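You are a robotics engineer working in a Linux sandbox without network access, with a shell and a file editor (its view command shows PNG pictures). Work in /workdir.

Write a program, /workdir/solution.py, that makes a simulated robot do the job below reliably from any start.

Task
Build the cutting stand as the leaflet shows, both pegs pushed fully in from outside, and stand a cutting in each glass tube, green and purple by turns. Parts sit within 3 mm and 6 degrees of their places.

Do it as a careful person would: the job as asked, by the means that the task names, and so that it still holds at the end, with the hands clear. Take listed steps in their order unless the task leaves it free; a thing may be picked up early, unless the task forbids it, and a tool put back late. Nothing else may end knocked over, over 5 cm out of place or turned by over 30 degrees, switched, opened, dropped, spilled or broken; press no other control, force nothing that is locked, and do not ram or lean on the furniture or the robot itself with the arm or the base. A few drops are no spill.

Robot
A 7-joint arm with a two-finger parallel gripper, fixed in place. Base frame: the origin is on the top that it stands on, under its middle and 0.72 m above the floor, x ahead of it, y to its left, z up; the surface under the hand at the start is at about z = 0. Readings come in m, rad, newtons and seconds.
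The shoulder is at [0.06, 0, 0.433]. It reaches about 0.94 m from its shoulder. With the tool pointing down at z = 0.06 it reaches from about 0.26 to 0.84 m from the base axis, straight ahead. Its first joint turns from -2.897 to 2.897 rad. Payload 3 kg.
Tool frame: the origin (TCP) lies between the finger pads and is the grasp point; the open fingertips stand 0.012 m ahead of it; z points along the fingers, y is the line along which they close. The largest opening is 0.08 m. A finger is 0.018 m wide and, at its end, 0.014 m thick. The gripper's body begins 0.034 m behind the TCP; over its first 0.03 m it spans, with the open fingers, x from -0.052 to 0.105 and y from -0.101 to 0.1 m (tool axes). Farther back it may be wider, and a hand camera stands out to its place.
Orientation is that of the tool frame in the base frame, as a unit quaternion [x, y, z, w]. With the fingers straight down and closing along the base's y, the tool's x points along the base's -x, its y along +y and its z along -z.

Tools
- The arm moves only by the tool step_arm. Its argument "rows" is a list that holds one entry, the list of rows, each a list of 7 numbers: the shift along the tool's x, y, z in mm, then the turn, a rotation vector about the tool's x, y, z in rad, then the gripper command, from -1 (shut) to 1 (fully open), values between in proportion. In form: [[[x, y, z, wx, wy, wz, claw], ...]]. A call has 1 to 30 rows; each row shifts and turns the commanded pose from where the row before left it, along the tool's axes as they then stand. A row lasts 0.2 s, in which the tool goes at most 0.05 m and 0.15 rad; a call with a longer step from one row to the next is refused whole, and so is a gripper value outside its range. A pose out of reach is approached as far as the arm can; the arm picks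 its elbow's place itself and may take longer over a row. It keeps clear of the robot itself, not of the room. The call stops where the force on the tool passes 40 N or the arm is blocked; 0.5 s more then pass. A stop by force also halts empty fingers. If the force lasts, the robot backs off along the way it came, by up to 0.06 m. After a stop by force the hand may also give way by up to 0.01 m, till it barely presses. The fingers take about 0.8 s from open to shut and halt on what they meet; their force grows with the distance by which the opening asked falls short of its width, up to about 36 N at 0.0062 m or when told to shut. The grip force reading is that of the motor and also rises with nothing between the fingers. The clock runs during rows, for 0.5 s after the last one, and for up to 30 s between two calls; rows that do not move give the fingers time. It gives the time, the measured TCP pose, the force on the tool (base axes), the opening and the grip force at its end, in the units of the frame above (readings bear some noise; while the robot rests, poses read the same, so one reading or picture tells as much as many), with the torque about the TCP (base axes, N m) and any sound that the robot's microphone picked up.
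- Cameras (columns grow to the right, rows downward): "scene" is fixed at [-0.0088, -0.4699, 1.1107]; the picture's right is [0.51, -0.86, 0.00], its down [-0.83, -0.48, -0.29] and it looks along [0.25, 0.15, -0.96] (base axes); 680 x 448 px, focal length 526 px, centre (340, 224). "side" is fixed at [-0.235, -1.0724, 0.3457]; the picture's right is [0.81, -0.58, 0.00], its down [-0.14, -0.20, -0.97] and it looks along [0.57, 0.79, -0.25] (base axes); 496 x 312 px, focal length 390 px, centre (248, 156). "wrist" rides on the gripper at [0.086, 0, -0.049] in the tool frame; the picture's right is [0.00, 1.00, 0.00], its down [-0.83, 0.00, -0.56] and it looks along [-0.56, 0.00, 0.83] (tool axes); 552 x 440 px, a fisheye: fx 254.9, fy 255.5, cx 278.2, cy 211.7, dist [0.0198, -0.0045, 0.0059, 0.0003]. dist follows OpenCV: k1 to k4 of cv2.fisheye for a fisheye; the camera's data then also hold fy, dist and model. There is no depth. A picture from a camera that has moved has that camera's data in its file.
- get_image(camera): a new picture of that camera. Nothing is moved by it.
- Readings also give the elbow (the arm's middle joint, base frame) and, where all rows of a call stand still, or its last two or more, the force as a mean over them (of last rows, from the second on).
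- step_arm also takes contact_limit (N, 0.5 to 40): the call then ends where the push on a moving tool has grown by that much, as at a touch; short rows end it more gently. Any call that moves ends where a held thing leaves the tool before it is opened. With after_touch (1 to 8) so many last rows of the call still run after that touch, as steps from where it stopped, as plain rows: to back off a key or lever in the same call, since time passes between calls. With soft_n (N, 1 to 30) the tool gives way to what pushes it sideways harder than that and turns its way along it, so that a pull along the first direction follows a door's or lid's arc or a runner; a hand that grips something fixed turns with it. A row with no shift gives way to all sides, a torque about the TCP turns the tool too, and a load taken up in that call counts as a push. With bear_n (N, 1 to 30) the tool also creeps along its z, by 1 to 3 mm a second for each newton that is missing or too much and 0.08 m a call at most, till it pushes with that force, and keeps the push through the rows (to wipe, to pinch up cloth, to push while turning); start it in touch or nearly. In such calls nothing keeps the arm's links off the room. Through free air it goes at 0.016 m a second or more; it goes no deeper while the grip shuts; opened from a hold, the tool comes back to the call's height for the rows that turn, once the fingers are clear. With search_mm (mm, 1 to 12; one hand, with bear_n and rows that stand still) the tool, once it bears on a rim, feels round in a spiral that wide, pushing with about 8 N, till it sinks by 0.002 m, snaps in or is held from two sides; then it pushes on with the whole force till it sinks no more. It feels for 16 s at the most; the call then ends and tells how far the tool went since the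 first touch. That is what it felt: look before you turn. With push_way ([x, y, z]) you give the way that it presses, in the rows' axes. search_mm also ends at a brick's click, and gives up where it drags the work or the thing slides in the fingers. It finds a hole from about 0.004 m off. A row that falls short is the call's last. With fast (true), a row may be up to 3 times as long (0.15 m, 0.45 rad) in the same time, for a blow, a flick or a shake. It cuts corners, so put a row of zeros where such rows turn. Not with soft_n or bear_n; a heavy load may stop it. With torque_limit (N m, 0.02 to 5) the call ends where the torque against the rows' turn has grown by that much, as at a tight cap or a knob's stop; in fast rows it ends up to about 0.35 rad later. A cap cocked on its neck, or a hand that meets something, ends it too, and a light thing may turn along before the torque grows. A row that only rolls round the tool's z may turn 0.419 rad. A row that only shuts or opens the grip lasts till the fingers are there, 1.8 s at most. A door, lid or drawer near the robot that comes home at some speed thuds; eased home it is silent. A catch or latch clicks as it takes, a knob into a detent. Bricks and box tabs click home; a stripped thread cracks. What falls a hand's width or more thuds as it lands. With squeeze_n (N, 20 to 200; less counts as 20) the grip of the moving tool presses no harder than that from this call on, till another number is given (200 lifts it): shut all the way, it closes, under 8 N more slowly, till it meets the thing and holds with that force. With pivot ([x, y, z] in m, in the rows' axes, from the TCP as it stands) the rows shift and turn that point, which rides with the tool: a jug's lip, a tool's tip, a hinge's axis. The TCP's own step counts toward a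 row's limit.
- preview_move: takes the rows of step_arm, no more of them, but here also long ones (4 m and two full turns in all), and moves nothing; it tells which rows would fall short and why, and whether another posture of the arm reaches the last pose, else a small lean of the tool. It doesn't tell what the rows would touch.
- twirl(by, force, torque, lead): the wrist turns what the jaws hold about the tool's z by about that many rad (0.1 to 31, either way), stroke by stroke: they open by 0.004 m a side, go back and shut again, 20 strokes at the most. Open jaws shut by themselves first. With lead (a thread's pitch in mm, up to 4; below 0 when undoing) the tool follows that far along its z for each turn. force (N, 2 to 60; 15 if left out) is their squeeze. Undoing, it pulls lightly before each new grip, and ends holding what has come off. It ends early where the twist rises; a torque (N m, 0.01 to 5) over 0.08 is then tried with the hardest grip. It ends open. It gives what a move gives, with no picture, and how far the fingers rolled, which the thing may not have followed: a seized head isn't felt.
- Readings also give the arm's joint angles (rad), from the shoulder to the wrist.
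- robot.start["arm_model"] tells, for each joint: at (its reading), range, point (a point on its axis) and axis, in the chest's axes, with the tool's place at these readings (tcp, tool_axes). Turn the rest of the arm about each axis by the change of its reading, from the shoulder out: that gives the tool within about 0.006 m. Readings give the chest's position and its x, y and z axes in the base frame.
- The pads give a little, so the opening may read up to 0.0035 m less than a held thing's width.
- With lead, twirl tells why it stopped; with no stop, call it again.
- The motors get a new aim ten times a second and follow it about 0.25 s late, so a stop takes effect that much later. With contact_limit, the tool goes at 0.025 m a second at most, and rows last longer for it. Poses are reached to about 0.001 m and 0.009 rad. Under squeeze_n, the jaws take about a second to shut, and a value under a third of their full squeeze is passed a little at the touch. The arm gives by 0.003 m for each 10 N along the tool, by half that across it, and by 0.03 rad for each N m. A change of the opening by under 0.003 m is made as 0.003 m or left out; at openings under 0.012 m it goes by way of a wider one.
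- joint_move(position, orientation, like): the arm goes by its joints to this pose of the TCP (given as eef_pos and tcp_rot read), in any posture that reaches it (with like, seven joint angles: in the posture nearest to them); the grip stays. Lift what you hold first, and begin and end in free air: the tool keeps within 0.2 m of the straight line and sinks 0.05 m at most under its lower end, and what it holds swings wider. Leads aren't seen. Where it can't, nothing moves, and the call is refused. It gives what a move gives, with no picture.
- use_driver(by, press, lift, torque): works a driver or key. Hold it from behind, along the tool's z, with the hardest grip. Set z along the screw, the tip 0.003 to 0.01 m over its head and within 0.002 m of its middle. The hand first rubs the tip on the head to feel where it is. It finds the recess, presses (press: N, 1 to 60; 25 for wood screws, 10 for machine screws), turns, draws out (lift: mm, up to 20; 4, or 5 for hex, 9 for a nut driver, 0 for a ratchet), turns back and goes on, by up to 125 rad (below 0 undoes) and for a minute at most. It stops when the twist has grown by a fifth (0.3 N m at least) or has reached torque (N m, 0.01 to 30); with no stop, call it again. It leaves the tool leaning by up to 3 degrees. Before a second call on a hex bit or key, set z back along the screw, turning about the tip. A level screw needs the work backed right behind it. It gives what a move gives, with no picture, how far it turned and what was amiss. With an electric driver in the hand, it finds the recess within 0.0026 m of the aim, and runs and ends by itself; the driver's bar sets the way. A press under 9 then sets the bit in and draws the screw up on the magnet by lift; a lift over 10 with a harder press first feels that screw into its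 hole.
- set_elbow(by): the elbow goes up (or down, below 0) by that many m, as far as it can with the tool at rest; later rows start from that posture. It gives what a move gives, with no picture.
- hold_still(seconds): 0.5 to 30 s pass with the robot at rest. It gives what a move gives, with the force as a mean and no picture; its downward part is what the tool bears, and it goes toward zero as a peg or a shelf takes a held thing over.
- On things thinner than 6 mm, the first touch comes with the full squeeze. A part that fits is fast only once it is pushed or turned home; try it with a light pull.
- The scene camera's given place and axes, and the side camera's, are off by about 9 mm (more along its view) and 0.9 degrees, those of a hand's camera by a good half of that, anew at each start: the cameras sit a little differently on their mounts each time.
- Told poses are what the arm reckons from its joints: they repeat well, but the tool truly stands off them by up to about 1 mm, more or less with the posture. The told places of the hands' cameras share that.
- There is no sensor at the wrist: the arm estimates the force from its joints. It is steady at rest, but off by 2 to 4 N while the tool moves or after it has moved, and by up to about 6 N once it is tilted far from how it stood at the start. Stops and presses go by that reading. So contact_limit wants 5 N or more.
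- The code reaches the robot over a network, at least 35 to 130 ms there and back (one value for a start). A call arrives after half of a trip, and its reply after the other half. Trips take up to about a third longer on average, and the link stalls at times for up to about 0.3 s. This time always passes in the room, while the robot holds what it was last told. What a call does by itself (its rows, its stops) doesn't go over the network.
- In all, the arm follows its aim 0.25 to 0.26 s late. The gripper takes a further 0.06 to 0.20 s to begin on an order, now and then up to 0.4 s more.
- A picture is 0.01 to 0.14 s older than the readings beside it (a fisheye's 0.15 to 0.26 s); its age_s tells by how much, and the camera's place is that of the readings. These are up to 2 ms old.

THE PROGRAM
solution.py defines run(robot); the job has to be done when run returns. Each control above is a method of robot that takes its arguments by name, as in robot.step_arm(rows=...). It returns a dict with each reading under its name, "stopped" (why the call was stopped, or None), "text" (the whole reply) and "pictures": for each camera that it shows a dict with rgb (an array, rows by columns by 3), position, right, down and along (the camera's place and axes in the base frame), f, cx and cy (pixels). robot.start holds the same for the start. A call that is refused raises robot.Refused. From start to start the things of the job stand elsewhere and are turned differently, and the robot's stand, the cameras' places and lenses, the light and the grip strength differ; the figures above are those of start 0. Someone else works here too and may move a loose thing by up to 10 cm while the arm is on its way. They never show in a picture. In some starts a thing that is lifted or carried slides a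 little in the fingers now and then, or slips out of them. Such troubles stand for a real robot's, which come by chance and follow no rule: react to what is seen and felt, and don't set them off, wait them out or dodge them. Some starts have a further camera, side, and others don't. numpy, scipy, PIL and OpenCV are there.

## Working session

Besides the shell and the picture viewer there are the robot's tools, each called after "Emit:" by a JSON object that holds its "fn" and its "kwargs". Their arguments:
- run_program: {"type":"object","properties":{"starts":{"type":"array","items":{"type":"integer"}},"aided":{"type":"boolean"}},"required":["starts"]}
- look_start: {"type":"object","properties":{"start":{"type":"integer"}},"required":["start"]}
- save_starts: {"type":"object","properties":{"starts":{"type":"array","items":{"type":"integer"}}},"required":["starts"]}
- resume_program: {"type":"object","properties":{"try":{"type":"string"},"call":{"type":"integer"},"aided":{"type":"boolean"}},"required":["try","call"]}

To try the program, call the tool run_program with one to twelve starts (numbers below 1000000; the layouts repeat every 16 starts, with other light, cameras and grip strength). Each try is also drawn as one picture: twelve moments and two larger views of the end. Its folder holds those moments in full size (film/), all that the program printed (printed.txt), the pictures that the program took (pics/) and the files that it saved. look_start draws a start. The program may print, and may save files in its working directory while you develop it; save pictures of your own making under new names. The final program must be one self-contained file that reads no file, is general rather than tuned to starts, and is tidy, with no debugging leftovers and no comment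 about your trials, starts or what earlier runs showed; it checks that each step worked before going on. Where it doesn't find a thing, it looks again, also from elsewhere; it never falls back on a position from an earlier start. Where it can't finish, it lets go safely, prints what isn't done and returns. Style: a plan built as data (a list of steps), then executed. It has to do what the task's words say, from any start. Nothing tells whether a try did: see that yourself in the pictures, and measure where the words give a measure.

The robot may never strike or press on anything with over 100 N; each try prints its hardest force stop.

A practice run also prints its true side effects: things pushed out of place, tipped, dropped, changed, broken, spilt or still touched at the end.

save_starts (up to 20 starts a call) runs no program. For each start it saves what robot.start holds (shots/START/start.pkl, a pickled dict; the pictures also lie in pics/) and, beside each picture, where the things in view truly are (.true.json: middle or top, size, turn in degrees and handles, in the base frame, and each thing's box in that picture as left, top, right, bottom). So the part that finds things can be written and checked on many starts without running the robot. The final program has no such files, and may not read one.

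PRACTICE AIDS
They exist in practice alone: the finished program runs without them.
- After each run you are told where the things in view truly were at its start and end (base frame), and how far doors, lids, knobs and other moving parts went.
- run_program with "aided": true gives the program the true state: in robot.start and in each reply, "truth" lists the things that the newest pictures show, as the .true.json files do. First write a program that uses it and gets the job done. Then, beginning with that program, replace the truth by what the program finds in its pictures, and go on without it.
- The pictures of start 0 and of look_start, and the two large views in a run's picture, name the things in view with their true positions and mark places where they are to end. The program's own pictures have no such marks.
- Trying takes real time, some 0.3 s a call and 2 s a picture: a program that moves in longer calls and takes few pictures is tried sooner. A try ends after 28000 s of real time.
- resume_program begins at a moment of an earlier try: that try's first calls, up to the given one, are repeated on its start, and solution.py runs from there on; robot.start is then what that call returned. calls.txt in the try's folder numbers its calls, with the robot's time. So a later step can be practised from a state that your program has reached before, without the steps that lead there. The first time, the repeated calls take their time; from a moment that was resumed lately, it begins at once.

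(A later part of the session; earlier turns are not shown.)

```bash
cd /workdir && cat src/55_plan*
```

```text
# ---------------------------------------------------------------- ways to take a part and to put it

Take = collections.namedtuple("Take", "part grip approach lift q cost")
Put = collections.namedtuple("Put", "goal way retreat q cost")
Slide = collections.namedtuple("Slide", "grip goal q cost")
Seat = collections.namedtuple("Seat", "goals way")      # goals(grip) gives the part's poses and their costs
# How near to the robot and to tall things the stand and the tray may be left, and how far they may be slid and turned.
LEEWAY = {"base": (0.105, 0.05, (0.02, 0.042, 0.065, 0.09), 36), "tray": (0.078, 0.0, (0.02, 0.042), 24)}
BOARD_MIDDLE = spot(0, 65, 0)


def shifted(T, shifts):
    return [moved(T, shift) for shift in shifts]


class Planner:
    """Finds how a part can be taken from where it is and put at a seat, with the bench as it stands."""

    def __init__(self, bench, part, grazing=False):
        """With grazing, the hand may just touch the table, the board and the leaflet."""
        self.bench, self.part = bench, part
        self.room = bench.room([part])
        if grazing:
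            self.room.least[np.isin(self.room.kinds, ("table", "board", "leaflet"))] = -0.3 * MM
        self.outside = bench.room([part] + bench.group(bench.base) + [bench.board] * (part.kind == "tube"))
        self.brush = (4 if part.kind == "cutting" else 1) * MM      # how far the part's blocks may be cut into

    def hand_tightness(self, tools, options):
        """For tool poses, each with its grip, how tight it is for the open hand, and how far from upright."""
        cost = np.where(spare_reach(tools) > 0, 0.6 * np.arccos(-tools[:, 2, 2].clip(-1, 1)) ** 2, np.inf)
        openings = np.array([grip.opening for grip in options])
        for opening in np.unique(openings):
            some = (openings == opening) & np.isfinite(cost)
            cost[some] += self.room.tightness(tools[some], hand_shape(opening))
        return cost

    def lifts(self):
        """Ways, as shifts, by which the part itself gets free: straight up, or a little up, aside and up."""
        T, shape = self.part.at(), self.part.shape
        resting = self.room.gaps(T[None], shape)[0].clip(None, 0) - 1.5 * self.brush

        def rise(shift, heights, clear):
            return next((shift + h * EZ for h in heights if self.room.gap(moved(T, shift + h * EZ)[None], shape)[0] > clear),
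                        shift + heights[-1] * EZ)

        free = rise(0 * EZ, (0.012, 0.026, 0.048), 0.003)
        ways = [[free]] + [[free, free + far * heading(yaw_of(T) + angle * DEG)]
                           for far in (0.03, 0.06, 0.11) for angle in range(0, 360, 45)]
        found = []
        for way in ways:
            way = way + [rise(way[-1], (0.05, 0.075, 0.1, 0.13), SWING_MARGIN)]
            poses = line_up(shifted(T, [0 * EZ] + way), 0.006)
            cost = self.room.tightness(poses, shape, resting).max() + self.room.tightness(poses[-1:], shape)[0]
            found.append((cost + (len(way) > 2) * (1 + 5 * np.linalg.norm(way[1][:2])), way))
        return sorted((entry for entry in found if np.isfinite(entry[0])), key=lambda entry: entry[0])

    def ways_out(self, tool, hand, T, more=()):
        """The ways, as shifts, by which the open hand gets clear of the part at T, each with its cost."""
        own, back = Room([Body("own", self.part.shape, T)]), -tool[:3, 2]
        if self.part.kind == "cutting" and T[2, 2] > 0.7:       # a rising hand would lift it by its leaves
            level = unit(back * [1, 1, 0])
            ways = [[0.06 * level], [0.045 * level, 0.045 * level + 0.06 * back], [0.045 * level, 0.045 * level + 0.07 * EZ]]
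        else:
            ways = [[0.06 * back], [0.06 * EZ], [0.025 * back, 0.025 * back + 0.06 * EZ]]
        for way in (*ways, *more):
            poses = line_up(shifted(tool, [0 * EZ] + way), 0.006)
            cost, gaps = self.room.tightness(poses, hand)[2:].max(), own.gap(poses, hand)
            if np.isfinite(cost) and gaps.min() > min(gaps[0], 0) - self.brush and self.room.gap(poses[-1:], hand)[0] > 0.005:
                yield cost, way

    def take(self, grip, lifts):
        """How to come at the part with a grip and to lift it; None where that can't be done."""
        tool, hand = self.part.at() @ grip.T, hand_shape(grip.opening)
        for extra, lift in lifts:
            tight = self.room.tightness(line_up(shifted(tool, [0 * EZ] + lift), 0.008), hand_shape(grip.width))
            if np.isfinite(tight.max()):
                for cost, way in self.ways_out(tool, hand, self.part.at(), [lift]):
                    effort, q = self.room.posture_path(shifted(tool, way[::-1] + [0 * EZ] + lift), [(hand, np.eye(4))])
                    if q is not None:
                        return Take(self.part, grip, way[::-1], lift, q[0], extra + tight[2:].max() + cost + effort)
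                return None
        return None

    def put(self, grip, goal, way):
        """How to bring the part to a goal along a way of shifts, and to leave it there; None where that can't be done."""
        tool, shape = goal @ grip.T, self.part.shape
        loads = [(hand_shape(grip.width), np.eye(4)), (shape, inv(grip.T))]
        poses = line_up(shifted(tool, way + [0 * EZ]), 0.008)
        resting = self.outside.gaps(goal[None], shape)[0].clip(0) - 2 * MM
        tight = self.room.tightness(poses, loads[0][0]).max() + self.outside.tightness(poses @ loads[1][1], shape, resting).max()
        if np.isfinite(tight):
            for cost, retreat in self.ways_out(tool, hand_shape(grip.opening), goal):
                effort, q = self.room.posture_path(shifted(tool, way + [0 * EZ] + retreat), loads)
                return None if q is None else Put(goal, way, retreat, q[0], tight + cost + effort)
        return None

    def goals(self, options, seat):
        """Every pair of a grip and a goal at which the hand has room, as (cost, index of the grip, goal)."""
        entries = [(cost, index, goal) for index, grip in enumerate(options) for goal, cost in zip(*seat.goals(grip))]
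        costs, indices, goals = (np.array(column) for column in zip(*entries))
        tools = goals @ np.array([grip.T for grip in options])[indices]
        costs = costs + self.hand_tightness(tools, [options[index] for index in indices])
        return [entry for entry in zip(costs, indices, goals) if np.isfinite(entry[0])]

    def best_put(self, options, seat):
        """The best of these grips for putting the part at a seat, and how to do it; (None, None) if none will do."""
        grip, best = None, None
        for cost, index, goal in sorted(self.goals(options, seat), key=lambda entry: entry[0]):
            if best and cost > best.cost - 0.1:
                break
            put = self.put(options[index], goal, seat.way)
            if put and (not best or cost + put.cost < best.cost):
                grip, best = options[index], put._replace(cost=cost + put.cost)
        return grip, best

    def best_take(self, options, seat):
        """The best way to take the part such that it can then be put at the seat; None if there is none."""
        tools, lifts, own = self.part.at() @ np.array([grip.T for grip in options]), self.lifts(), Room([self.part])
        costs = np.array([grip.cost for grip in options]) + self.hand_tightness(tools, options)
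        for failed in self.bench.tried:
            costs += 2 * np.exp(-np.linalg.norm((tools - failed)[:, :3] * [2, 2, 2, 40], axis=(1, 2)))
        order = [index for index in np.argsort(costs)[:np.isfinite(costs).sum()]
                 if own.gap(tools[index, None], hand_shape(options[index].opening))[0] > MM - self.brush]
        takes, puts, best, tried = {}, {}, None, 0
        for batch in np.array_split(order, len(order) // 120 + 1) if order and lifts else ():
            if best:
                break
            pairs = [(costs[batch[k]] + cost, batch[k], goal) for cost, k, goal in self.goals([options[i] for i in batch], seat)]
            for cost, index, goal in sorted(pairs, key=lambda entry: entry[0]):
                if best and (cost > best.cost - 0.5 or tried > 60):
                    break
                key = np.round(goal @ options[index].T, 3).tobytes()
                if takes.get(index, True) is None or puts.get(key, True) is None:
                    continue
                tried += bool(best)
                if index not in takes:
                    takes[index] = self.take(options[index], lifts)
                if takes[index] and key not in puts:
                    puts[key] = self.put(options[index], goal, seat.way)
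                if takes[index] and puts[key] and (not best or cost + takes[index].cost + puts[key].cost < best.cost):
                    best = takes[index]._replace(cost=cost + takes[index].cost + puts[key].cost)
        return best

    def slide(self, options, goal):
        """The best way to slide the part over the table to a goal with one of these grips; None if there is none."""
        group, found = self.bench.group(self.part), []
        room, riders = self.bench.room(group), Room(group[1:] + [self.bench.table])
        for grip in options:
            hand, (start, end) = hand_shape(grip.opening), np.array([self.part.at(), goal]) @ grip.T
            corners = [moved(start, 0.06 * EZ), start, end, moved(end, 0.06 * EZ)]
            cost = grip.cost + room.tightness(line_up(corners), hand).max() + riders.tightness(start[None], hand)[0]
            effort, q = room.posture_path(corners, [(hand, np.eye(4))]) if np.isfinite(cost) else (np.inf, None)
            if q is not None:
                found.append(Slide(grip, goal, q[0], cost + effort))
        return min(found, key=lambda slide: slide.cost, default=None)

    def free_slide(self, goals):
        """The slide to the first of these goals that the part gets to without running into anything; or None."""
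        room = self.bench.room(self.bench.group(self.part) + [self.bench.table])
        for goal in goals:
            gaps = room.gap(line_up([self.part.T, goal], 0.005, 0.03), self.part.shape)
            slide = gaps.min() >= min(gaps[0], 0.01) and gaps[-1] > 0.01 and self.slide(grips(self.part.kind), goal)
            if slide:
                return slide
        return None

    def elbow_room(self, origin, points):
        """A short slide that gives these points of the part (mm) more room; None if they have enough."""
        bench, T, (from_robot, from_others, reaches, turn) = self.bench, self.part.T, LEEWAY[self.part.kind]
        goals = np.array([T] + [moved(origin @ turned(yaw * DEG), far * heading(way * DEG))
                                for far in reaches for way in range(0, 360, 30) for yaw in steps(turn, 6)])
        places = (np.array([[x, y, 0, 1000] for x, y in points]) * MM @ goals.transpose(0, 2, 1))[..., :3] * [1, 1, 0] + 0.09 * EZ
        tall = [body for body in bench.bodies if body.kind in ("tube", "leaflet", "cutting")]
        robot, others = (ball_gaps(places, np.zeros(len(points)), Room(bodies).blocks).min(2) for bodies in ([bench.mounting], tall))
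        if robot[0].min() > from_robot and others[0].min() >= from_others:
            return None
        cost = (((from_robot + 0.045 - robot).clip(0) / 0.03) ** 2 + ((0.08 - others).clip(0) / 0.03) ** 2).sum(1)
        cost += (((np.linalg.norm(places, axis=-1) - 0.67).clip(0) / 0.04) ** 2).sum(1)
        cost += np.linalg.norm((goals - T)[:, :3] * [0.5, 0.5, 0, 8], axis=(1, 2))
        return self.free_slide(goals[np.argsort(cost)[:(cost < cost[0] - 1).sum()]])

    def way_back(self, origin):
        """A slide that takes the board back to its first pose, or else nearer to it; None if it is near enough."""
        def strayed(T):
            return np.linalg.norm(gap(origin @ BOARD_MIDDLE, T @ BOARD_MIDDLE) / np.array([0.03, 18 * DEG]))

        now = strayed(self.part.T)
        goals = [origin @ BOARD_MIDDLE @ pose(far * heading(way * DEG), yaw * DEG * EZ) @ inv(BOARD_MIDDLE)
                 for far in (0, 0.012, 0.024, 0.04, 0.06) for way in range(0, 360, 30 if far else 360) for yaw in steps(60, 7.5)]
        return None if now < 1 else self.free_slide(sorted((T for T in goals if strayed(T) < now - 0.4), key=strayed))

    def parking(self, shunned=()):
        """A seat on a free part of the table, unlike the shunned poses, or for a tube in its rack."""
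        bench, part = self.bench, self.part
        if part.kind == "tube":
            holes = [bench.board.T @ spot(x, 0, SHEET + 1, yaw) for x in RACK_HOLES for yaw in range(0, 360, 30)]
            return Seat(lambda grip: (holes, np.zeros(len(holes))), [0.125 * EZ])
        row = np.linspace(bench.tray.T[:3, 3], bench.board.T[:3, 3], 16)
        spots = (row[:, None] + np.outer(steps(0.24, 0.04), bench.board.T[:3, 1])).reshape(-1, 3) * [1, 1, 0]
        free = ball_gaps(spots[:, None] + 0.03 * EZ, np.zeros(1), bench.room([part, bench.table]).blocks).min((1, 2))
        cost = ((np.linalg.norm(spots, axis=1) - 0.52) / 0.15) ** 2 + ((0.17 - free).clip(0) / 0.03) ** 2
        up = part.at()[2, :3]
        if part.kind != "cutting":
            ups = [np.round(up / np.abs(up).max() / 1.999)]
        else:
            ups = np.array([unit(up * [1, 1, 0])] if abs(up[2]) < 0.7 else [EX, -EX, EY, -EY]) + 0.08 * EZ
        goals, costs = [], []
        for up, index, yaw in itertools.product(ups, np.argsort(cost)[:4], np.arange(12) * 30 * DEG):
            T = turned(yaw) @ inv(frame((0, 0, 0), up, np.roll(up, 1)))
            middles, axes, half = placed(T[None], part.shape)
            lowest = (middles[:, 2] - (np.abs(axes[:, 2]) * half).sum(1)).min()
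            for drop in np.array([1.2, 7, 14, 24]) * MM:
                goals.append(moved(T, spots[index] - middles[0] * [1, 1, 0] + (drop - lowest) * EZ))
                costs.append(cost[index] - 30 * lowest + 300 * drop + (part.kind == "cutting") * (1 + T[:3, 2] @ unit(spots[index])))
        for T in shunned:
            costs = costs + 4 * np.exp(-np.linalg.norm((goals - T)[:, :2] * [1.5, 1.5, 1.5, 8], axis=(1, 2)))
        return Seat(lambda grip: (goals, costs), [0.06 * EZ])
```

```bash
cd /workdir && cat src/80_job* src/90_run*
```

```text
# ---------------------------------------------------------------- building the stand

# A mouth that a part's tips have to get into, in mm: how far before the part's place it lies, how far before it the
# part is lined up, how far past it the part is then sent, how far past it a tip must get to count as in, and the play
# in the two directions across the way. Where the play is least, the tries are set off along a spiral with this stride.
# With feel, a tip that bears on the rim feels round for the mouth.
Gate = collections.namedtuple("Gate", "mouth hover plunge passed play stride tries feel", defaults=[False])
PECKS = [0.6 * np.sqrt(k) * heading(2.4 * k)[:2] for k in [0, *range(20)]]
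PEG_TILT = spot(24, 0, 0) @ pose(turn=3 * DEG * EY) @ spot(-24, 0, 0)       # head up, as the end leans under the push
PRESSES = [(1.4, 6), (1.8, 8), (2.2, 10)]   # mm: a peg that stands out farther than this is pushed this far past its place
GLASS = Shape().solid([-93, -13, 0], [93, 13, TUBE_LENGTH - 3])     # the row of tubes, behind which a stem fades


def posed(goal, tips, shifts, lead):
    """The goal, turned and shifted so that its tips are off by these shifts; the leading tip exactly so."""
    points = carry(goal, tips)
    span = points[-1] - points[0]
    turn = np.cross(span, shifts[-1] - shifts[0]) / max(span @ span, 1e-9)
    return pose(points[lead] + shifts[lead], turn) @ pose(-points[lead]) @ goal


def seat_of(step, kind, base):
    """The poses in which a part fills a step's place, and the way there, in the base frame."""
    if kind == "peg":
        turns = pose(turn=np.outer(np.arange(4) * np.pi / 2, EX))
    else:
        turns = turned(np.arange(0, 360, 15 if kind == "tube" else 180) * DEG)

    def rigid(grip):
        return base @ step.place @ turns, np.zeros(len(turns))

    def dropped(grip):
        """A cutting is let go with the fingers over the tube's rim, and best with its wide leaves across the stand."""
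        low = grip.T[2, 3] / MM - fingertip(np.arccos(-grip.T[2, 2]) / DEG)
        ups, yaws = (a.ravel() for a in np.meshgrid(max(TUBE_LENGTH + 2 - low, 0) + np.array([0, 25]),
                                                    np.arange(24) * 15 * DEG - np.arctan2(-grip.T[0, 1], grip.T[1, 1])))
        return base @ step.place @ pose(np.outer(ups * MM, EZ), np.outer(yaws, EZ)), ups / 40 + 1.5 * np.sin(yaws) ** 2

    return Seat(dropped if kind == "cutting" else rigid, list(np.array(step.way) * MM @ base[:3, :3].T))


@functools.lru_cache(None)
def pushes():
    """Poses of the shut hand, in a peg's axes, in which a fingertip lies against its head."""
    found = []
    for yaw, tilt, roll in itertools.product(range(0, 360, 90), range(-15, 61, 15), steps(45, 15)):
        T = pose(turn=-tilt * DEG * EY) @ frame((0, 0, 0), -EZ, heading(yaw * DEG))
        corners = carry(T, FINGERTIPS)
        T = moved(T, np.array([-16 + 10 * min(tilt * DEG, 0), 0, -3.5 * (tilt <= 0)]) * MM - corners[np.argmax(corners[:, 0])] * [1, 0, 1])
        found.append(Grip(pose(turn=roll * DEG * EX) @ T, 0.0, 0.0, 0.0))
    return found


class Builder(Handler):
    """The actions that the plan is made of."""

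    def __init__(self, bench):
        super().__init__(bench)
        self.fumbles = 0        # how often the part in the hand has failed to go in
        self.pressed = set()    # the pegs that have been pressed home

    def survey(self, step):
        self.bench.survey()

    def make_room(self, step):
        """Slides the base or the tray a little if it stands too near to something for the hand to work there."""
        self.tidy_up()
        body = getattr(self.bench, step.part)
        for _ in range(2):
            slide = Planner(self.bench, body).elbow_room(self.origin(body), step.place)
            if slide:
                self.drag(body, slide)
                self.tidy_up()

    def put_back(self, step):
        """Slides the board back if it has been moved far."""
        board = self.bench.board
        for _ in range(4):
            self.tidy_up()
            if board not in self.bench.bodies and not self.bench.search(board):
                raise Trouble("the board is nowhere to be seen")
            slide = Planner(self.bench, board).way_back(self.origin(board))
            if slide is None:
                return
            self.drag(board, slide)
        raise Trouble("the board doesn't go back")

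    def occupant(self, step):
        """The part that has been put at a step's place, if any."""
        return next((part for part, home in self.homes.items()
                     if part.name == step.part and np.linalg.norm((home - step.place)[:3, 3]) < 0.015), None)

    def misses(self, goal):
        """How far the held part's tips are from where they'd be at a goal, in the base's axes."""
        tips = np.array(TIPS[self.part.kind]) * MM
        return carry(inv(self.stand) @ self.part.at(), tips) - carry(goal, tips)

    def tool_for(self, goal):
        """The tool's pose that has the held part at a goal in the base's axes."""
        return self.base.T @ goal @ inv(self.part.T)

    def line_up_at(self, goal, lead, axis, tolerances):
        """Brings the held part to a goal in free air, till the picture shows its leading tip there."""
        tip, axes = np.array(TIPS[self.part.kind][lead]) * MM, self.base.T[:3, :3]
        for _ in range(3):
            self.arm.land(self.tool_for(goal), carry(self.part.T, tip), axes @ axis, tolerances @ axes.T)
            self.measure()
            note("  before", self.misses(goal).ravel() / MM)  # dev
            if np.linalg.norm(tolerances @ self.misses(goal)[lead]) < 1.6:
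                break

    def advance(self, T):
        """Glides to a pose, or till a touch. A cutting, among leaves that give, goes on for as long as it gets farther."""
        while True:
            left = gap(self.arm.T, T)[0]
            if self.glide([T], 7):
                return True
            if self.part.kind != "cutting" or gap(self.arm.T, T)[0] > left - 0.002:
                return False

    def feed(self, goal, axis, gate, aside):
        """Gets the held part's tips through a gate, one after the other. aside keeps where each of them went in."""
        tips = np.array(TIPS[self.part.kind]) * MM
        across = np.array([v for v in np.eye(3) if abs(v @ axis) < 0.5])
        tolerances = across / (0.55 * MM * np.array(gate.play))[:, None]
        strides = np.equal(gate.play, min(gate.play)) * gate.stride * MM
        stroke, centres = (gate.hover + gate.plunge) * MM, aside.copy()
        pecks = [iter(PECKS[:gate.tries]) for _ in tips]
        while (waiting := self.misses(goal) @ axis > (gate.mouth - gate.passed) * MM).any():
            lead = np.argmin(np.linalg.norm(carry(self.part.T, tips), axis=1) + ~waiting)
            peck = next(pecks[lead], None)
            if peck is None:
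                raise Trouble(f"the {self.part.name} doesn't go in")
            aside[lead] = centres[lead] + strides * peck @ across
            heights = (gate.mouth + gate.hover) * MM + stroke * np.where(waiting, np.arange(len(tips)) != lead, -1)
            before = posed(goal, tips, aside + np.outer(heights, axis), lead)
            note("  gate", gate.mouth, "tip", lead, aside[lead] / MM)  # dev
            self.line_up_at(before, lead, axis, tolerances)
            inward = -self.base.T[:3, :3] @ axis
            if not self.advance(moved(self.arm.aim, stroke * inward)) and gate.feel:
                self.arm.feel(inward)
            self.measure()
            note("  inside", self.misses(moved(goal, gate.mouth * MM * axis)).ravel() / MM)  # dev

    def send_home(self, goal, axis, gates):
        """Feeds the held part through the gates, and on to its goal as far as it goes without force."""
        tips = np.array(TIPS[self.part.kind]) * MM
        aside = np.zeros_like(tips)
        if self.part.kind == "tube":
            self.line_up_at(moved(goal, (CUP_DEPTH + TOP_SEAT + RAIL_THICK + 5) * MM * EZ), 0, axis, np.array([EX, EY]) / (0.6 * MM))
            self.sink((self.base.T @ goal)[2, 3])
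            return
        for _ in range(4):
            for gate in gates:
                self.feed(goal, axis, gate, aside)
            if self.part.kind == "peg" or (self.misses(goal) @ axis).max() < 1.5 * MM:
                return
            if self.part.kind == "cutting":
                self.advance(moved(self.arm.aim, -(self.misses(goal)[0] @ axis) * EZ))
                if self.arm.T[2, 3] < (BASE_TOP + TUBE_LENGTH + 50) * MM:       # from here it slides the rest of the way
                    return
                break
            self.arm.aim = blend(self.arm.aim, self.arm.T, 0.4)
            self.glide([self.tool_for(posed(goal, tips, aside, 0))], 7)
            self.measure()
            note("  home", self.misses(goal).ravel() / MM)  # dev
        if (self.misses(goal) @ axis).max() > 0.006:
            raise Trouble(f"the {self.part.name} doesn't go all the way down")

    def install(self, step):
        """Puts a part in its place, unless one sits there already."""
        self.tidy_up()
        if self.base not in self.bench.bodies and not self.bench.search(self.base):
            raise Trouble("the stand is nowhere to be seen")
        if self.occupant(step):
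            self.inspect(self.occupant(step), step)
            return
        kind = next(part.kind for part in self.bench.parts if part.name == step.part)
        seat = seat_of(step, kind, self.base.T)
        if self.part and self.fumbles > (self.part.kind in ("end", "rail")):
            self.park(seat if self.part.name == step.part else None)
        self.fumbles *= self.part is not None
        put = self.bring(step.part, seat)
        part, goal, way = self.part, inv(self.base.T) @ put.goal, np.array(step.way) * MM
        self.bench.go(put.q)
        self.find_stand()
        self.fumbles += 1
        if kind == "peg" and gap(inv(part.T), self.grip.T)[1] > 6 * DEG:
            raise Trouble("the peg has turned in the fingers")
        self.way_out = [self.tool_for(moved(goal, shift)) for shift in way[::-1]]
        self.glide(self.way_out[::-1], 10)
        axis = unit(way[-1])
        raised = (goal - step.place)[:3, 3] @ axis / MM
        tilt = step.place @ PEG_TILT @ inv(step.place) if kind == "peg" else np.eye(4)
        self.send_home(tilt @ goal, axis, [gate._replace(mouth=gate.mouth - raised) for gate in step.gates])
        self.release(put.retreat, self.base)
        self.homes[part] = moved(goal, -raised * MM * axis)
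        self.pressed.discard(part)
        self.leave()
        self.inspect(part, step)

    def sight(self, part, axis):
        """Measures a part on the stand, which may stand out along an axis."""
        home, bench, views = self.homes[part], self.bench, []
        for _ in range(4):
            if views or part.kind in ("peg", "cutting"):
                bench.go(bench.vantage(bench.outline(part), 0.2, views, steep=0.3, stem=self.base.T[:3, 0]))
            self.find_stand()
            views.append(self.view)
            if part.kind == "cutting":
                part.T = home
                part.T = home @ leanings()[likeness(part, leanings(), views[-2:]).argmax()]
                match = fit_cutting(part, views[-2:], bench.bodies + [Body("glass", GLASS, self.base.T)], spread(1, [0.7, 0.7, 8]))
            else:
                part.T, outs = home, inv(home) @ pose(np.outer(np.arange(45 if part.kind == "tube" else 25) * MM, axis)) @ home
                match, _ = track(part, home, PLAY[part.kind], outs, views[-1:], bench.bodies, doubt=0.1 * (part.kind != "peg"))
            note("  sight", part.name, match, show(inv(home) @ part.T))  # dev
            if match.count >= 10 and (match.share > 0.7 and len(views) > 1 if part.kind == "cutting" else match.share > 0.55):
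                return
        raise self.lose(part, "doesn't show on the stand")

    def inspect(self, part, step):
        """Makes sure that a part sits in its place; a peg is pressed home."""
        axis, tips = unit(step.way[-1]), np.array(TIPS[part.kind]) * MM

        def measured():
            self.sight(part, axis)
            return carry(part.T, tips) - carry(self.homes[part], tips)

        off = measured()
        if part.kind == "peg":
            for allowed, beyond in PRESSES:
                if (off[0] @ axis > allowed * MM or part not in self.pressed) and self.press(part, step, beyond * MM):
                    off = measured()
            if off[0] @ axis > 2.4 * MM:
                raise Trouble("the peg doesn't go fully in")
        elif part.kind != "cutting" and np.linalg.norm(off, axis=1).max() > 2.2 * MM:
            del self.homes[part]
            raise Trouble(f"the {part.name} doesn't sit right")

    def press(self, peg, step, beyond):
        """Pushes a peg in with a fingertip, if there is room. A head that hangs before the rail's end is lifted on the way."""
        axis = unit(step.way[-1])
        out = (peg.T - step.place)[:3, 3] @ axis
        start = [(out + 0.01) * axis + height * EZ for height in (0.035, 0)]
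        seat = Seat(lambda grip: ([self.base.T @ step.place], [0.0]), list(start @ self.base.T[:3, :3].T))
        push, put = Planner(self.bench, peg).best_put(pushes(), seat)
        if put is None:
            return False
        self.come(put.q, 0.0)
        self.find_stand()
        up = (out > 0.011) * 0.003 * EZ
        shifts = start + [(out - 0.003) * axis, (out - 0.004) * axis + up, up - beyond * axis]
        tools = [self.base.T @ moved(step.place, shift) @ push.T for shift in shifts]
        self.way_out = tools[1::-1]
        self.glide(tools, 10)
        self.pressed.add(peg)
        self.leave()
        return True


# ---------------------------------------------------------------- the plan

# A step: what it's called, its action, the part, the part's place in the base's axes, the way there as shifts in mm,
# and the gates on that way.
Step = collections.namedtuple("Step", "text action part place way gates", defaults=[None] * 4)


def slot(mouth, play):
    """The gate of a rail's slot."""
    return Gate(mouth, 3.5, 5.5, 3.6, play, min(play), 20)


LOCK_RAIL = [Step("peg fully in its end", Builder.install, "peg", spot(side * 123.9, 0, PEG_HEIGHT, 90 + 90 * side),
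                  [(side * 34, 0, 35), (side * 34, 0, 0)],
                  [Gate(24, 4, 12, 3.5, (0.9, 0.9), 1.5, 7), Gate(14, 3, 16, 4, (0.9, 0.9), 0.9, 5)])
             for side in (-1, 1)]
STAND_CUTTINGS = [Step(f"{colour} cutting in tube {tube + 1}", Builder.install, f"{colour} cutting",
                       spot(-HOLES[tube], 0, 4 - CUP_DEPTH), [(0, 0, 135)], [Gate(TUBE_LENGTH - 4, 12, 20, 10, (4, 4), 5, 6)])
                  for tube, colour in enumerate(("green", "purple", "green", "purple", "green"))]

# The stages in their order; within a stage, a step that fails is tried again after the others.
PLAN = [
    [Step("survey of the table", Builder.survey)],
    [Step("room round the base", Builder.make_room, "base", [(-170, 0), (0, 0), (170, 0)])],
    [Step("end in the base", Builder.install, "end", spot(x, 0, 0), [(0, 0, 50)],
          [Gate(TENON, 3.5, 6, 4.5, (0.9, 0.9), 1.5, 5, feel=True)]) for x in (END_AT, -END_AT)],
    [Step("room round the tray", Builder.make_room, "tray", [(-112, -92), (-67, -92), (-40, 0), (40, 0), (-40, 87), (40, 87)])],
    [Step("lower rail on the ends", Builder.install, "lower rail", spot(0, 0, LOW_SEAT + 5), [(0, 0, 105)],
          [slot(END_TOP - LOW_SEAT, (0.55, 3)), slot(TOP_SEAT - LOW_SEAT, (2, 0.45))])],
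    [Step("top rail on the ends", Builder.install, "top rail", spot(0, 0, TOP_SEAT + 5), [(0, 0, 63)],
          [slot(END_TOP - TOP_SEAT, (0.55, 1.5))])],
    LOCK_RAIL,
    [Step(f"tube {tube + 1} in the stand", Builder.install, "tube", spot(-x, 0, -CUP_DEPTH), [(0, 0, 135)], [])
     for tube, x in enumerate(HOLES)],
    STAND_CUTTINGS,
    [Step("board back in its place", Builder.put_back)],
    LOCK_RAIL + STAND_CUTTINGS,
]
TRIES = 5


def work_through(stage, builder):
    """Carries out the steps of a stage; gives those that failed for good."""
    queue, failed = collections.deque((step, 1) for step in stage), []
    while queue:
        step, tries = queue.popleft()
        checkpoint(builder, step)  # dev
        try:
            step.action(builder, step)
        except builder.arm.mishaps as trouble:
            isinstance(trouble, Trouble) or print(_tb.format_exc())  # dev
            print(f"{step.text}: {trouble}")
            if tries < TRIES:
                queue.append((step, tries + 1))
            else:
                failed.append(step)
    return failed


def run(robot):
    builder = Builder(Bench(Arm(robot)))
    for index, stage in enumerate(PLAN):
        failed = work_through(stage, builder)
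        if failed:
            builder.let_go()
            undone = failed + [step for later in PLAN[index + 1:-1] for step in later]
            print("Not done: " + "; ".join(step.text for step in undone))
            break
    else:
        print("The stand is built, with a cutting in each tube.")
```

```bash
cd /workdir && cat src/75_work*
```

```text
# ---------------------------------------------------------------- handling the parts

PLACED = spread([2, 2, 1.2], [0.25, 0.25, 1])           # the stand, as a close picture may show it
RESTING = spread([3, 3, 1], [0.7, 0.7, 4])              # a loose part, likewise
IN_HAND = spread([0.45, 0.3, 0.45], 0.35)               # a held part, in the tool's axes
PLAY = {"end": spread([0.4, 0.4, 0.2], [0.3, 0.6, 1]), "rail": spread([0.4, 0.4, 0.2], [0.5, 0.1, 0.15]),
        "peg": spread([2, 0.4, 0.4], [4, 2, 2]), "tube": spread([0.6, 0.6, 0.5], [0.5, 0.5, 1])}
# How things may have moved since the last look: a loose part, the stand, a part in the fingers.
NUDGES = mixes([steps(12, 2), steps(12, 2), 0], [0, 0, steps(8, 2)])
SHOVES = mixes([steps(20, 1), steps(5, 1), 0], [0, 0, steps(1.5, 0.5)])
SLIDES = mixes([steps(6, 1), 0, steps(6, 1)], [0, steps(12, 0.5), 0])
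# Pushed along its length, the stand leans on its loose ends before it slides.
LEANS = np.concatenate([shove @ (np.eye(4) + np.multiply.outer(steps(0.08, 0.01), np.outer([1, 0, 0, 0], [0, 0, 1, 0])))
                        for shove in mixes([steps(12, 1), steps(2, 1), 0], [0, 0, steps(0.5, 0.5)])])
# The opening (m) and the squeeze (N) that a grip asks for. A stem is held by its give, as a shut grip would crush it.
CLASPS = collections.defaultdict(lambda: (0.0, 200), tube=(0.0, 25), cutting=(0.0027, 200))


class Handler:
    """Takes parts, keeps track of them in the hand and lets them go."""

    def __init__(self, bench):
        self.bench, self.arm, self.base = bench, bench.arm, bench.base
        self.homes = {}         # where each part on the stand belongs, in the base's axes
        self.part = None        # the part in the hand ...
        self.grip = None        # ... the grip on it ...
        self.anchor = None      # ... and where it should be in the tool's axes
        self.view = None        # the last picture of the stand ...
        self.stand = None       # ... and its pose in it, with its lean
        self.way_out = []       # poses of the tool that lead back to free air
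        self.missed = []        # things to be searched for
        self.close_ups = {}     # the last close pictures of the cutting that is to be taken next
        self.origins = {}       # where the things that may be slid aside stood at first
        self.put_off = set()    # the cuttings that have been left for later
        self.snags = collections.Counter()      # how much oftener taking a part has failed than it was given more room

    def lose(self, body, why, stray=30):
        """Notes that a thing has to be searched for, and gives the trouble that this is."""
        if body is self.part:
            self.part = None
        else:
            self.bench.suspect(body, stray)
        self.homes.pop(body, None)
        self.bench.lose(body)
        self.missed.append(body)
        return Trouble(f"the {body.name} {why}")

    def holding(self):
        return self.arm.squeeze > 3 and abs(self.arm.width + 0.001 - self.grip.width) < 0.0035

    def check_hold(self):
        if self.part and not self.holding():
            raise self.lose(self.part, "slipped out of the fingers")

    def glide(self, corners, touch=12, speed=0.06):
        arrived = self.arm.glide(corners, speed, touch, rest=True)
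        self.check_hold()
        return arrived

    def ease(self, corners, touch):
        """Glides, and takes the last bit slowly, as it ends close to something hard."""
        near = blend(corners[-1], corners[-2], min(0.005 / gap(*corners[-2:])[0], 1))
        return self.glide(corners[:-1] + [near], touch) and self.glide(corners[-1:], touch, 0.008)

    def leave(self):
        """Takes the hand back to free air."""
        way, self.way_out = self.way_out, []
        for T in way:
            if not any(self.glide([T], touch) for touch in (10, 20)):
                raise Trouble("the hand is caught")

    # ------------------------------------------------------------ looking

    def recognise(self, part, views):
        """Measures where a loose part rests, and makes sure that the last of the views shows it there."""
        T, bodies, board = part.at(), self.bench.bodies, self.bench.board
        before = part.T, board.T
        if part.kind == "cutting":
            fit_cutting(part, views, bodies, spread([2, 2, 3], [1.5, 1.5, 10]))
            match = cutting_match(part, views[-1:], bodies)
        elif part.parent is board:      # its rack tells more of a glass tube's place than its own faint edges
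            match, _ = track(board, self.bench.levelled(board), PLACED, NUDGES, views, bodies, [(part, part.T, PLAY["tube"])])
            part.T, board.T = inv(self.bench.levelled(board)) @ part.at(), self.bench.levelled(board)
        else:
            upright = inv(pose(T[:3, 3])) @ T
            match, _ = track(part, part.T, in_axes(T, RESTING), inv(upright) @ NUDGES @ upright, views, bodies)
        note("recognise", part.name, match, show(inv(T) @ part.at()))  # dev
        if match.share < 0.5 or match.count < 4:
            part.T, board.T = before
            raise self.lose(part, "isn't where it was", 60)

    def examine(self, part):
        """Measures a loose part closely, from two sides."""
        views = []
        for _ in range(2):
            views.append(self.bench.look_at(self.bench.outline(part), 0.2, views, steep=0.4, stem=part.at()[:3, 2]))
        self.recognise(part, views)
        self.close_ups = {part: views}

    def measure_held(self, view):
        part, bodies, last = self.part, self.bench.bodies, self.part.T
        if part.kind == "cutting":
            pads = frame(self.grip.T[2, 3] * EZ, EZ, np.cross(self.anchor[1, :3], EZ))
            swivel = 1.5 if view.shows(carry(view.tool @ self.anchor, BARE[:1]), bodies)[0] else 0.1
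            for wide in (spread([0.5, 0.4, 2.5], [0.7, swivel, 8]), spread([2, 0.4, 5], [1, 8, 16])):
                part.T = self.anchor
                match = fit_cutting(part, [view], bodies, wide, pads)
                if stem_shows(part, [view], bodies, 1):
                    break
            else:
                part.T = last
        else:
            pieces = len(view.edges(part, bodies))
            if pieces < 8:
                return
            sags = pose(np.outer(np.arange(0, 26, 0.5) * MM, unit(self.arm.T[2, :3] * [-1, 0, -1])))
            for slides in {"peg": [SLIDES], "tube": [sags]}.get(part.kind, [sags, SLIDES]):
                match, slid = track(part, self.anchor, in_axes(part.T, IN_HAND), inv(part.T) @ slides @ part.T,
                                    [view], bodies, doubt=0.12 + 4 / pieces)
                if slid:
                    self.anchor = part.T
                if match.share > 0.7:
                    break
        note("    held", round(match.share, 2), match.count, show(part.T @ self.grip.T))  # dev

    def measure(self):
        """Looks, and measures the part in the hand and the stand with what is on it. Tells whether the stand showed."""
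        view, bench, base = self.arm.look(), self.bench, self.base
        self.check_hold()
        if self.part:
            self.measure_held(view)
        jumps = LEANS if self.part and self.part.kind == "peg" else SHOVES
        riders = [(body, home, PLAY[body.kind]) for body, home in self.homes.items() if body.kind in PLAY]
        before = {body: body.T for body in bench.group(base)}
        match, jumped = track(base, bench.levelled(base), PLACED, jumps, [view], bench.bodies, riders)
        upright = abs(base.T[2, 3] - BASE_TOP * MM) < 0.004 and np.abs(base.T[2, :2]).max() < 1.3 * DEG
        found = match.share > 0.55 and upright
        if not found:
            for body, T in before.items():
                body.T = T
        self.view, self.stand, (x, y, _, position) = view, base.T, base.T[:3].T
        base.T = frame(position, np.cross(x, y), x)
        note("    stand", round(match.share, 2), match.count, jumped, show(base.T), "lean", round(x @ self.stand[:3, 2] / DEG, 1))  # dev
        return found or match.count < 15

    def find_stand(self):
        """Makes sure that the stand is where it's thought to be, if need be by a look from elsewhere."""
        if not self.measure():
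            last, q = self.base.T, self.arm.q
            trouble = self.lose(self.base, "has moved", 100)
            self.tidy_up()
            if self.base not in self.bench.bodies or gap(last, self.base.T)[0] > 0.005 or gap(last, self.base.T)[1] > 2 * DEG:
                raise trouble
            self.bench.go(q)
            self.measure()

    # ------------------------------------------------------------ taking and letting go

    def come(self, q, opening):
        """Takes the empty hand to a posture, and sets its opening."""
        if opening < self.arm.opening:
            self.arm.jaws(opening)
        self.bench.go(q)
        if opening > self.arm.opening:
            self.arm.jaws(opening)

    def fetch(self, take):
        """Takes a part, unless a last look shows it too far from where the take was planned."""
        arm, part, grip = self.arm, take.part, take.grip
        planned = part.at() @ grip.T
        self.bench.tried.append(planned)
        if part.kind == "cutting":      # counted from shut, the jaws' steps lead to a stem's clasp without an overshoot
            arm.jaws(0.0, 200)
        self.come(take.q, grip.opening)
        views = self.close_ups.pop(part, []) + [arm.look()]
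        self.recognise(part, views)
        tool = part.at() @ grip.T
        if part.kind in ("tube", "cutting"):
            tool = moved(planned, carry(part.at(), grip.T[2, 3] * EZ) - carry(planned @ inv(grip.T), grip.T[2, 3] * EZ))
        distance, angle = gap(planned, tool)
        if distance > 0.005 or angle > 6 * DEG:
            self.close_ups = {part: views} if part.kind == "cutting" else {}
            self.bench.tried.pop()
            return
        self.way_out = shifted(tool, take.approach[::-1])
        self.snags[part] += 1
        self.ease(shifted(tool, take.approach + [0 * EZ]), 10)
        if gap(arm.T, tool)[0] > 0.003:
            raise self.lose(part, "couldn't be reached")
        arm.jaws(*CLASPS[part.kind])
        self.grip = grip
        note("width", arm.width, "squeeze", arm.squeeze, "off", show(inv(tool) @ arm.T))  # dev
        if not self.holding():
            arm.jaws(grip.opening)
            raise self.lose(part, "wasn't caught")
        self.anchor = pinched(part.kind, inv(arm.T) @ part.at(), grip)
        self.part, part.parent, part.T = part, arm.hand, self.anchor
        self.way_out = shifted(arm.aim, take.lift)
        self.leave()
        self.bench.tried.pop()
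        self.snags[part] = 0

    def drag(self, body, slide):
        """Slides a large thing over the table."""
        arm, bench, self.grip = self.arm, self.bench, slide.grip
        self.come(slide.q, slide.grip.opening)
        match, _ = track(body, bench.levelled(body), PLACED, NUDGES, [arm.look()], bench.bodies)
        note("drag", body.name, match, show(body.T), show(slide.goal))  # dev
        if match.share < 0.55:
            raise self.lose(body, "has moved", 100)
        tool = bench.levelled(body) @ slide.grip.T
        self.way_out = [moved(tool, 0.06 * EZ)]
        self.glide(self.way_out + [tool], 6)
        arm.jaws(*CLASPS[body.kind])
        note("width", arm.width, "squeeze", arm.squeeze, "off", show(inv(tool) @ arm.T))  # dev
        if self.holding():
            start = arm.T
            self.glide([slide.goal @ inv(bench.levelled(body)) @ arm.aim], 28)
            body.T = arm.T @ inv(start) @ body.T
        arm.jaws(slide.grip.opening)
        self.way_out = [moved(arm.aim, 0.06 * EZ)]
        self.lose(body, "was slid aside")

    def origin(self, body):
        return self.origins.setdefault(body, self.bench.levelled(body))

    def sweep(self, move):
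        """Pushes a cutting aside with the fingertips; if they land on its stem, they roll it along."""
        arm, (above, down, across, up) = self.arm, move.tools
        self.bench.tried.append(down)
        self.come(move.q, 0.0)
        self.way_out = [above]
        self.glide([above, down @ spot(0, 0, 1.5 * move.rolls)], 7)
        stroke = (across - down)[:3, 3]
        note("sweep", move.rolls, show(inv(down) @ arm.T), arm.force)  # dev
        if move.rolls:
            arm.wipe(stroke)
        else:
            self.glide([moved(arm.aim, stroke)], 8)
        note("swept", show(inv(across) @ arm.T), arm.force)  # dev
        arm.look()  # dev
        self.way_out = [moved(arm.aim, (up - across)[:3, 3])]

    def would_free(self, cutting, move, T, seat):
        """Whether a cutting could be taken if a move left it in this pose."""
        board = self.bench.board
        kept = cutting.parent, cutting.T, board.T
        cutting.parent, cutting.T, board.T = None, T, move.goal if isinstance(move, Slide) else board.T
        take, _ = self.choose([cutting], seat)
        cutting.parent, cutting.T, board.T = kept
        return take is not None

    def plan_loosening(self, cutting, seat):
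        """The best move to give a cutting more room, its pose after that, and whether it can be taken then."""
        options = list(itertools.islice(Loosener(self.bench, cutting).moves(self.origin(self.bench.board)), 8))
        if not options:
            raise Trouble(f"no way to take the {cutting.name}")
        for move, worth, T in options:
            if worth > -MM and self.would_free(cutting, move, T, seat):
                return move, T, True
        return options[0][0], options[0][2], False

    def loosen(self, cutting, seat):
        """Gives a cutting that the hand can't get at more room. If that looks hard, the other cuttings go first."""
        board, (move, T, frees) = self.bench.board, self.plan_loosening(cutting, seat)
        note("loosen", type(move).__name__, frees, show(inv(board.T) @ T))  # dev
        others = [part for part in self.bench.parts if part.kind == "cutting" and part.name != cutting.name and part not in self.homes]
        if others and not frees and cutting not in self.put_off:
            self.put_off.add(cutting)
            raise Trouble(f"the {cutting.name} is hard to get at")
        self.snags[cutting] = max(self.snags[cutting] - 1, -1)
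        if isinstance(move, Slide):
            self.drag(board, move)
        else:
            self.sweep(move)
        cutting.parent, cutting.T, self.close_ups = None, T, {}
        self.lose(cutting, "was moved aside", 40)

    def plan_put(self, seat):
        """How to put the held part at a seat; None if it can't be done with this grip."""
        return Planner(self.bench, self.part).best_put([self.grip._replace(T=inv(self.part.T))], seat)[1]

    def release(self, retreat, parent=None):
        part, self.part = self.part, None
        part.ride(parent)
        self.arm.jaws(self.grip.opening)
        self.way_out = shifted(self.arm.aim, retreat)

    def sink(self, bottom):
        """Lowers the held tube to a height, and feels for the hole wherever it bears on a rim."""
        def short():
            return self.part.at()[2, 3] - bottom

        self.glide([moved(self.arm.aim, -(short() + 0.003) * EZ)], 7)
        before = np.inf
        while 0.002 < short() < before - 0.004:
            before = short()
            note("  short", before / MM)  # dev
            self.arm.feel(-EZ)
            self.check_hold()
        note("  short", short() / MM)  # dev
        if short() > 0.024:     # by less, it is past the last rim and may only have slid down in the fingers
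            raise Trouble("the tube doesn't go in")

    def plan_parking(self, seat):
        """How to put the held part down; if it can be, such that a new grip then leads to the seat."""
        part, puts = self.part, []
        while len(puts) < 8 and (put := self.plan_put(Planner(self.bench, part).parking([put.goal for put in puts]))):
            if seat is None or self.best_take(Body(part.name, part.shape, put.goal, kind=part.kind), seat, "seat"):
                return put
            puts.append(put)
        if not puts:
            raise Trouble(f"no place to put the {part.name} down")
        return puts[0]

    def park(self, seat=None):
        """Puts the held part down on the table, on its way to a seat."""
        part, put = self.part, self.plan_parking(seat)
        self.bench.go(put.q)
        self.check_hold()
        self.measure_held(self.arm.look())
        tool = put.goal @ inv(part.T)
        self.way_out = shifted(tool, put.way)
        if part.kind == "tube":
            self.glide(self.way_out, 7)
            self.sink(put.goal[2, 3])
        else:
            self.ease(self.way_out + [tool], 7)
        self.release(put.retreat)
        self.leave()
        self.lose(part, "was put down")

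    def let_go(self):
        """Puts down what is still in the hand, if need be straight below, and takes the hand clear."""
        with contextlib.suppress(*self.arm.mishaps):
            self.leave()
            if self.part:
                self.park()
        if self.part:
            above = self.arm.aim
            self.arm.glide([moved(above, -above[2, 3] * EZ)], touch=7)
            self.release([])
            self.arm.glide([above], touch=12)

    def tidy_up(self):
        """Takes the hand to free air, and finds what has been lost."""
        self.check_hold()
        self.leave()
        while self.missed:
            self.bench.search(self.missed.pop(0))

    def best_take(self, part, seat, purpose):
        """The best take of a part that leads to the seat, to a parking place, or to one by any grip that will hold."""
        planner = Planner(self.bench, part, grazing=purpose == "rescue" and part.kind == "cutting")
        if part.kind != "cutting":
            options = skewed_grips(part) if purpose == "rescue" else grips(part.kind)
        elif purpose == "rescue":
            options = scant_grips(part, planner.room, (0.8 + self.snags[part]) * MM)
        else:
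            options = stem_grips(part)
        return options and planner.best_take(options, seat if purpose == "seat" else planner.parking())

    def choose(self, parts, seat):
        """The best take of one of these parts, if any, and whether it leads to the seat or only to a better place."""
        for purpose in ("seat", "parking", "rescue"):
            takes = [take for part in parts if (take := self.best_take(part, seat, purpose))]
            if takes:
                return min(takes, key=lambda take: take.cost), purpose == "seat"
        return None, False

    def bring(self, name, seat):
        """Gets a part of this name into the hand, and gives the way to put it at the seat."""
        bench = self.bench
        for _ in range(14):
            self.tidy_up()
            if self.part:
                put = self.plan_put(seat) if self.part.name == name else None
                if put:
                    return put
                self.park(seat if self.part.name == name else None)
                continue
            loose = [part for part in bench.parts if part.name == name and part not in self.homes]
            known = [part for part in loose if part in bench.bodies]
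            if not known and not bench.search(loose[0]):
                raise Trouble(f"the {name} is nowhere to be seen")
            known = known or loose[:1]
            take, direct = self.choose(known, seat)
            part = take.part if take else known[0]
            note("take", name, direct, take and (round(take.cost, 1), show(take.grip.T)))  # dev
            if part.kind == "cutting" and part not in self.close_ups:
                self.examine(part)
            elif take:
                self.fetch(take)
                if self.part and not direct:
                    self.park(seat)
            elif part.kind == "cutting":
                self.loosen(part, seat)
            else:
                raise Trouble(f"no way to take the {name}")
        raise Trouble(f"the {name} can't be brought to its place")
```

```bash
cd /workdir && sed -n 1,60p runs/069_start30012/log.txt | cut -c1-220
```

```text
[0] === step survey of the table t 0 cpu 0
[34] === step room round the base t 71.1 cpu 39
[34] === step end in the base t 71.1 cpu 40
[34] take end False (np.float64(2.4), array([  0.,   0.,  86., 180.,   0.,  90.]))
[39] recognise end Match(share=0.7220623563043773, count=96) [-0.44  0.35  0.71  0.05 -0.15 -1.23]
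[42] width 0.0122 squeeze 33.9 off [-0.17  0.55  0.06  0.07  0.06 -0.  ]
  [45] REFUSED joint_move: it found no way there; nothing moved
  [46] REFUSED joint_move: it found no way there; nothing moved
  [48] REFUSED joint_move: it found no way there; nothing moved
[53]     held 0.74 72 [-0.17 -0.05  0.38 -0.01 -0.09  0.01]
[63]   candidate end 0.61 Match(share=0.6599827116112078, count=151) [ 394.26  340.92   18.01   -0.13    0.03 -149.48]
[63]   candidate end 0.61 Match(share=0.6590248510635589, count=151) [394.29 340.88  17.96   0.1   -0.03  30.52]
[63]   candidate end 0.61 Match(share=0.6599938873983613, count=151) [ 394.29  340.88   17.96   -0.1     0.03 -149.48]
[63]   candidate end 0.25 Match(share=0.2623929074571482, count=209) [283.63 191.2   38.22   0.3    0.39  77.05]
[63]   candidate end 0.25 Match(share=0.2695094068989009, count=209) [ 283.52  191.23   38.22   -0.44   -0.38 -102.95]
[63]   candidate end 0.34 Match(share=0.35854639683947503, count=185) [296.22 190.04  40.92   1.86  -2.09 -92.93]
[63]   candidate end 0.33 Match(share=0.35337713788273817, count=185) [296.33 190.1   41.02  -1.86   2.09  87.02]
[63]   candidate end 0.27 Match(share=0.2912898147601242, count=190) [284.12 188.35  25.8    2.87   2.03  94.69]
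[63]   candidate end 0.28 Match(share=0.2946966584909119, count=190) [284.23 188.18  25.51  -2.74  -2.13 -85.44]
[63]   candidate end 0.27 Match(share=0.28831678559625484, count=185) [284.61 199.84  40.57   0.25  -0.55  43.39]
[63]   candidate end 0.27 Match(share=0.2883086205544614, count=185) [ 284.61  199.84   40.57   -0.25    0.55 -136.61]
[63]   candidate end 0.22 Match(share=0.23801481936393917, count=151) [ 368.88  193.67    8.35 -179.25   86.69  -95.25]
[63]   candidate end 0.29 Match(share=0.3028384239398675, count=216) [286.2  188.65  27.54  -0.17   2.96  63.27]
[63] search end False [ 394.08  340.75   19.43   -0.29   -0.12 -150.27]
[69]   candidate end 0.65 Match(share=0.6907161321462597, count=183) [ 394.28  340.99   18.15    0.23   -0.01 -150.14]
[69]   candidate end 0.23 Match(share=0.24668335479480166, count=148) [ 366.93  192.27    6.52  167.81   86.11 -109.59]
[69]   candidate end 0.24 Match(share=0.25969809909039904, count=187) [278.29 198.05  41.91  -0.04   0.95 -97.52]
[69]   candidate end 0.25 Match(share=0.2637060281400198, count=187) [278.29 198.02  42.04   0.13  -0.87  82.63]
[69]   candidate end 0.33 Match(share=0.3608275805649766, count=154) [ 176.35  454.1     5.04   91.63   86.68 -169.75]
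[69]   candidate end 0.27 Match(share=0.2917235980323535, count=191) [ 210.01  537.62    5.07 -161.82   88.86  106.24]
[69]   candidate end 0.65 Match(share=0.6906444260795764, count=183) [ 394.3   340.98   18.13    0.24   -0.   -150.14]
[69]   candidate end 0.65 Match(share=0.6893356446205173, count=183) [394.28 340.99  18.14  -0.23   0.    29.87]
[69]   candidate end 0.31 Match(share=0.3310547804367344, count=161) [ 169.17  541.68    1.25 -125.46   83.68  142.3 ]
[69]   candidate end 0.25 Match(share=0.26542359638652024, count=188) [223.06 444.83   5.52 -70.8   88.44  23.43]
[69]   candidate end 0.21 Match(share=0.22279147262876772, count=216) [327.89 191.96  39.82   0.18  -1.01  82.41]
[69]   candidate end 0.22 Match(share=0.23019147839823728, count=216) [327.74 191.96  39.89  -0.29   1.01 -97.44]
[69]   candidate end 0.21 Match(share=0.22475636820044284, count=211) [ 290.58  204.61   42.21    0.23    1.36 -128.75]
[69] search end True [ 394.28  340.99   18.15    0.23   -0.01 -150.14]
[69] take end False (np.float64(1.2), array([  0.,   0.,  86., 180.,   0.,  90.]))
[72] recognise end Match(share=0.8190188355467938, count=108) [-0.38  0.04 -0.11  0.02  0.4  -0.17]
[75] width 0.0122 squeeze 34.3 off [-0.37  0.4  -0.16  0.14 -0.03 -0.05]
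[80]     held 0.76 73 [-0.41  0.06 -0.01  0.01  0.22 -0.01]
[90]   candidate end 0.63 Match(share=0.6833240873180942, count=152) [ 393.93  341.49   17.99   -0.16   -0.14 -149.13]
[90]   candidate end 0.63 Match(share=0.6843606804905951, count=152) [ 393.92  341.49   17.93   -0.17   -0.15 -149.12]
[90]   candidate end 0.63 Match(share=0.6843607163670264, count=152) [393.92 341.49  17.93   0.17   0.15  30.88]
[90]   candidate end 0.27 Match(share=0.28985973656572667, count=214) [279.79 191.74  37.38   1.01  -0.15  74.59]
[90]   candidate end 0.27 Match(share=0.28771295262165725, count=214) [ 279.71  191.73   37.32   -1.09    0.12 -105.33]
[90]   candidate end 0.25 Match(share=0.27114432206199396, count=148) [369.68 193.67   8.15 177.77  85.99 -97.12]
[90]   candidate end 0.29 Match(share=0.31424501564032387, count=185) [286.5  188.47  23.99   0.47   2.09  98.43]
[90]   candidate end 0.24 Match(share=0.2574231217150692, count=222) [ 295.53  191.8    39.78   -1.12   -0.36 -101.71]
[90]   candidate end 0.25 Match(share=0.2676828698972781, count=222) [295.52 191.74  39.67   1.13   0.38  78.46]
[90]   candidate end 0.3 Match(share=0.31957041929523655, count=185) [286.5  188.47  23.98  -0.46  -2.08 -81.57]
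[90]   candidate end 0.26 Match(share=0.26967806786295356, count=219) [287.64 190.46  27.09  -0.44   0.67  63.45]
[90]   candidate end 0.26 Match(share=0.2723622415062101, count=219) [ 287.63  190.47   27.08    0.44   -0.66 -116.55]
[90]   candidate end 0.24 Match(share=0.25871362391272534, count=213) [ 280.8   201.21   39.61   -0.89    0.53 -146.36]
[90] search end True [393.92 341.49  17.93   0.17   0.15  30.88]
[90] take end False (np.float64(1.2), array([  0.,   0.,  86., 180.,   0.,  90.]))
[93] recognise end Match(share=0.7707295090098072, count=108) [ 0.01 -0.93 -0.07 -0.26 -0.33 -1.35]
[96] width 0.0122 squeeze 34.1 off [ 0.46  0.01 -0.04  0.07  0.15  0.04]
[101]     held 0.81 78 [-0.98  0.2  -0.37  0.14  0.16 -0.05]
```

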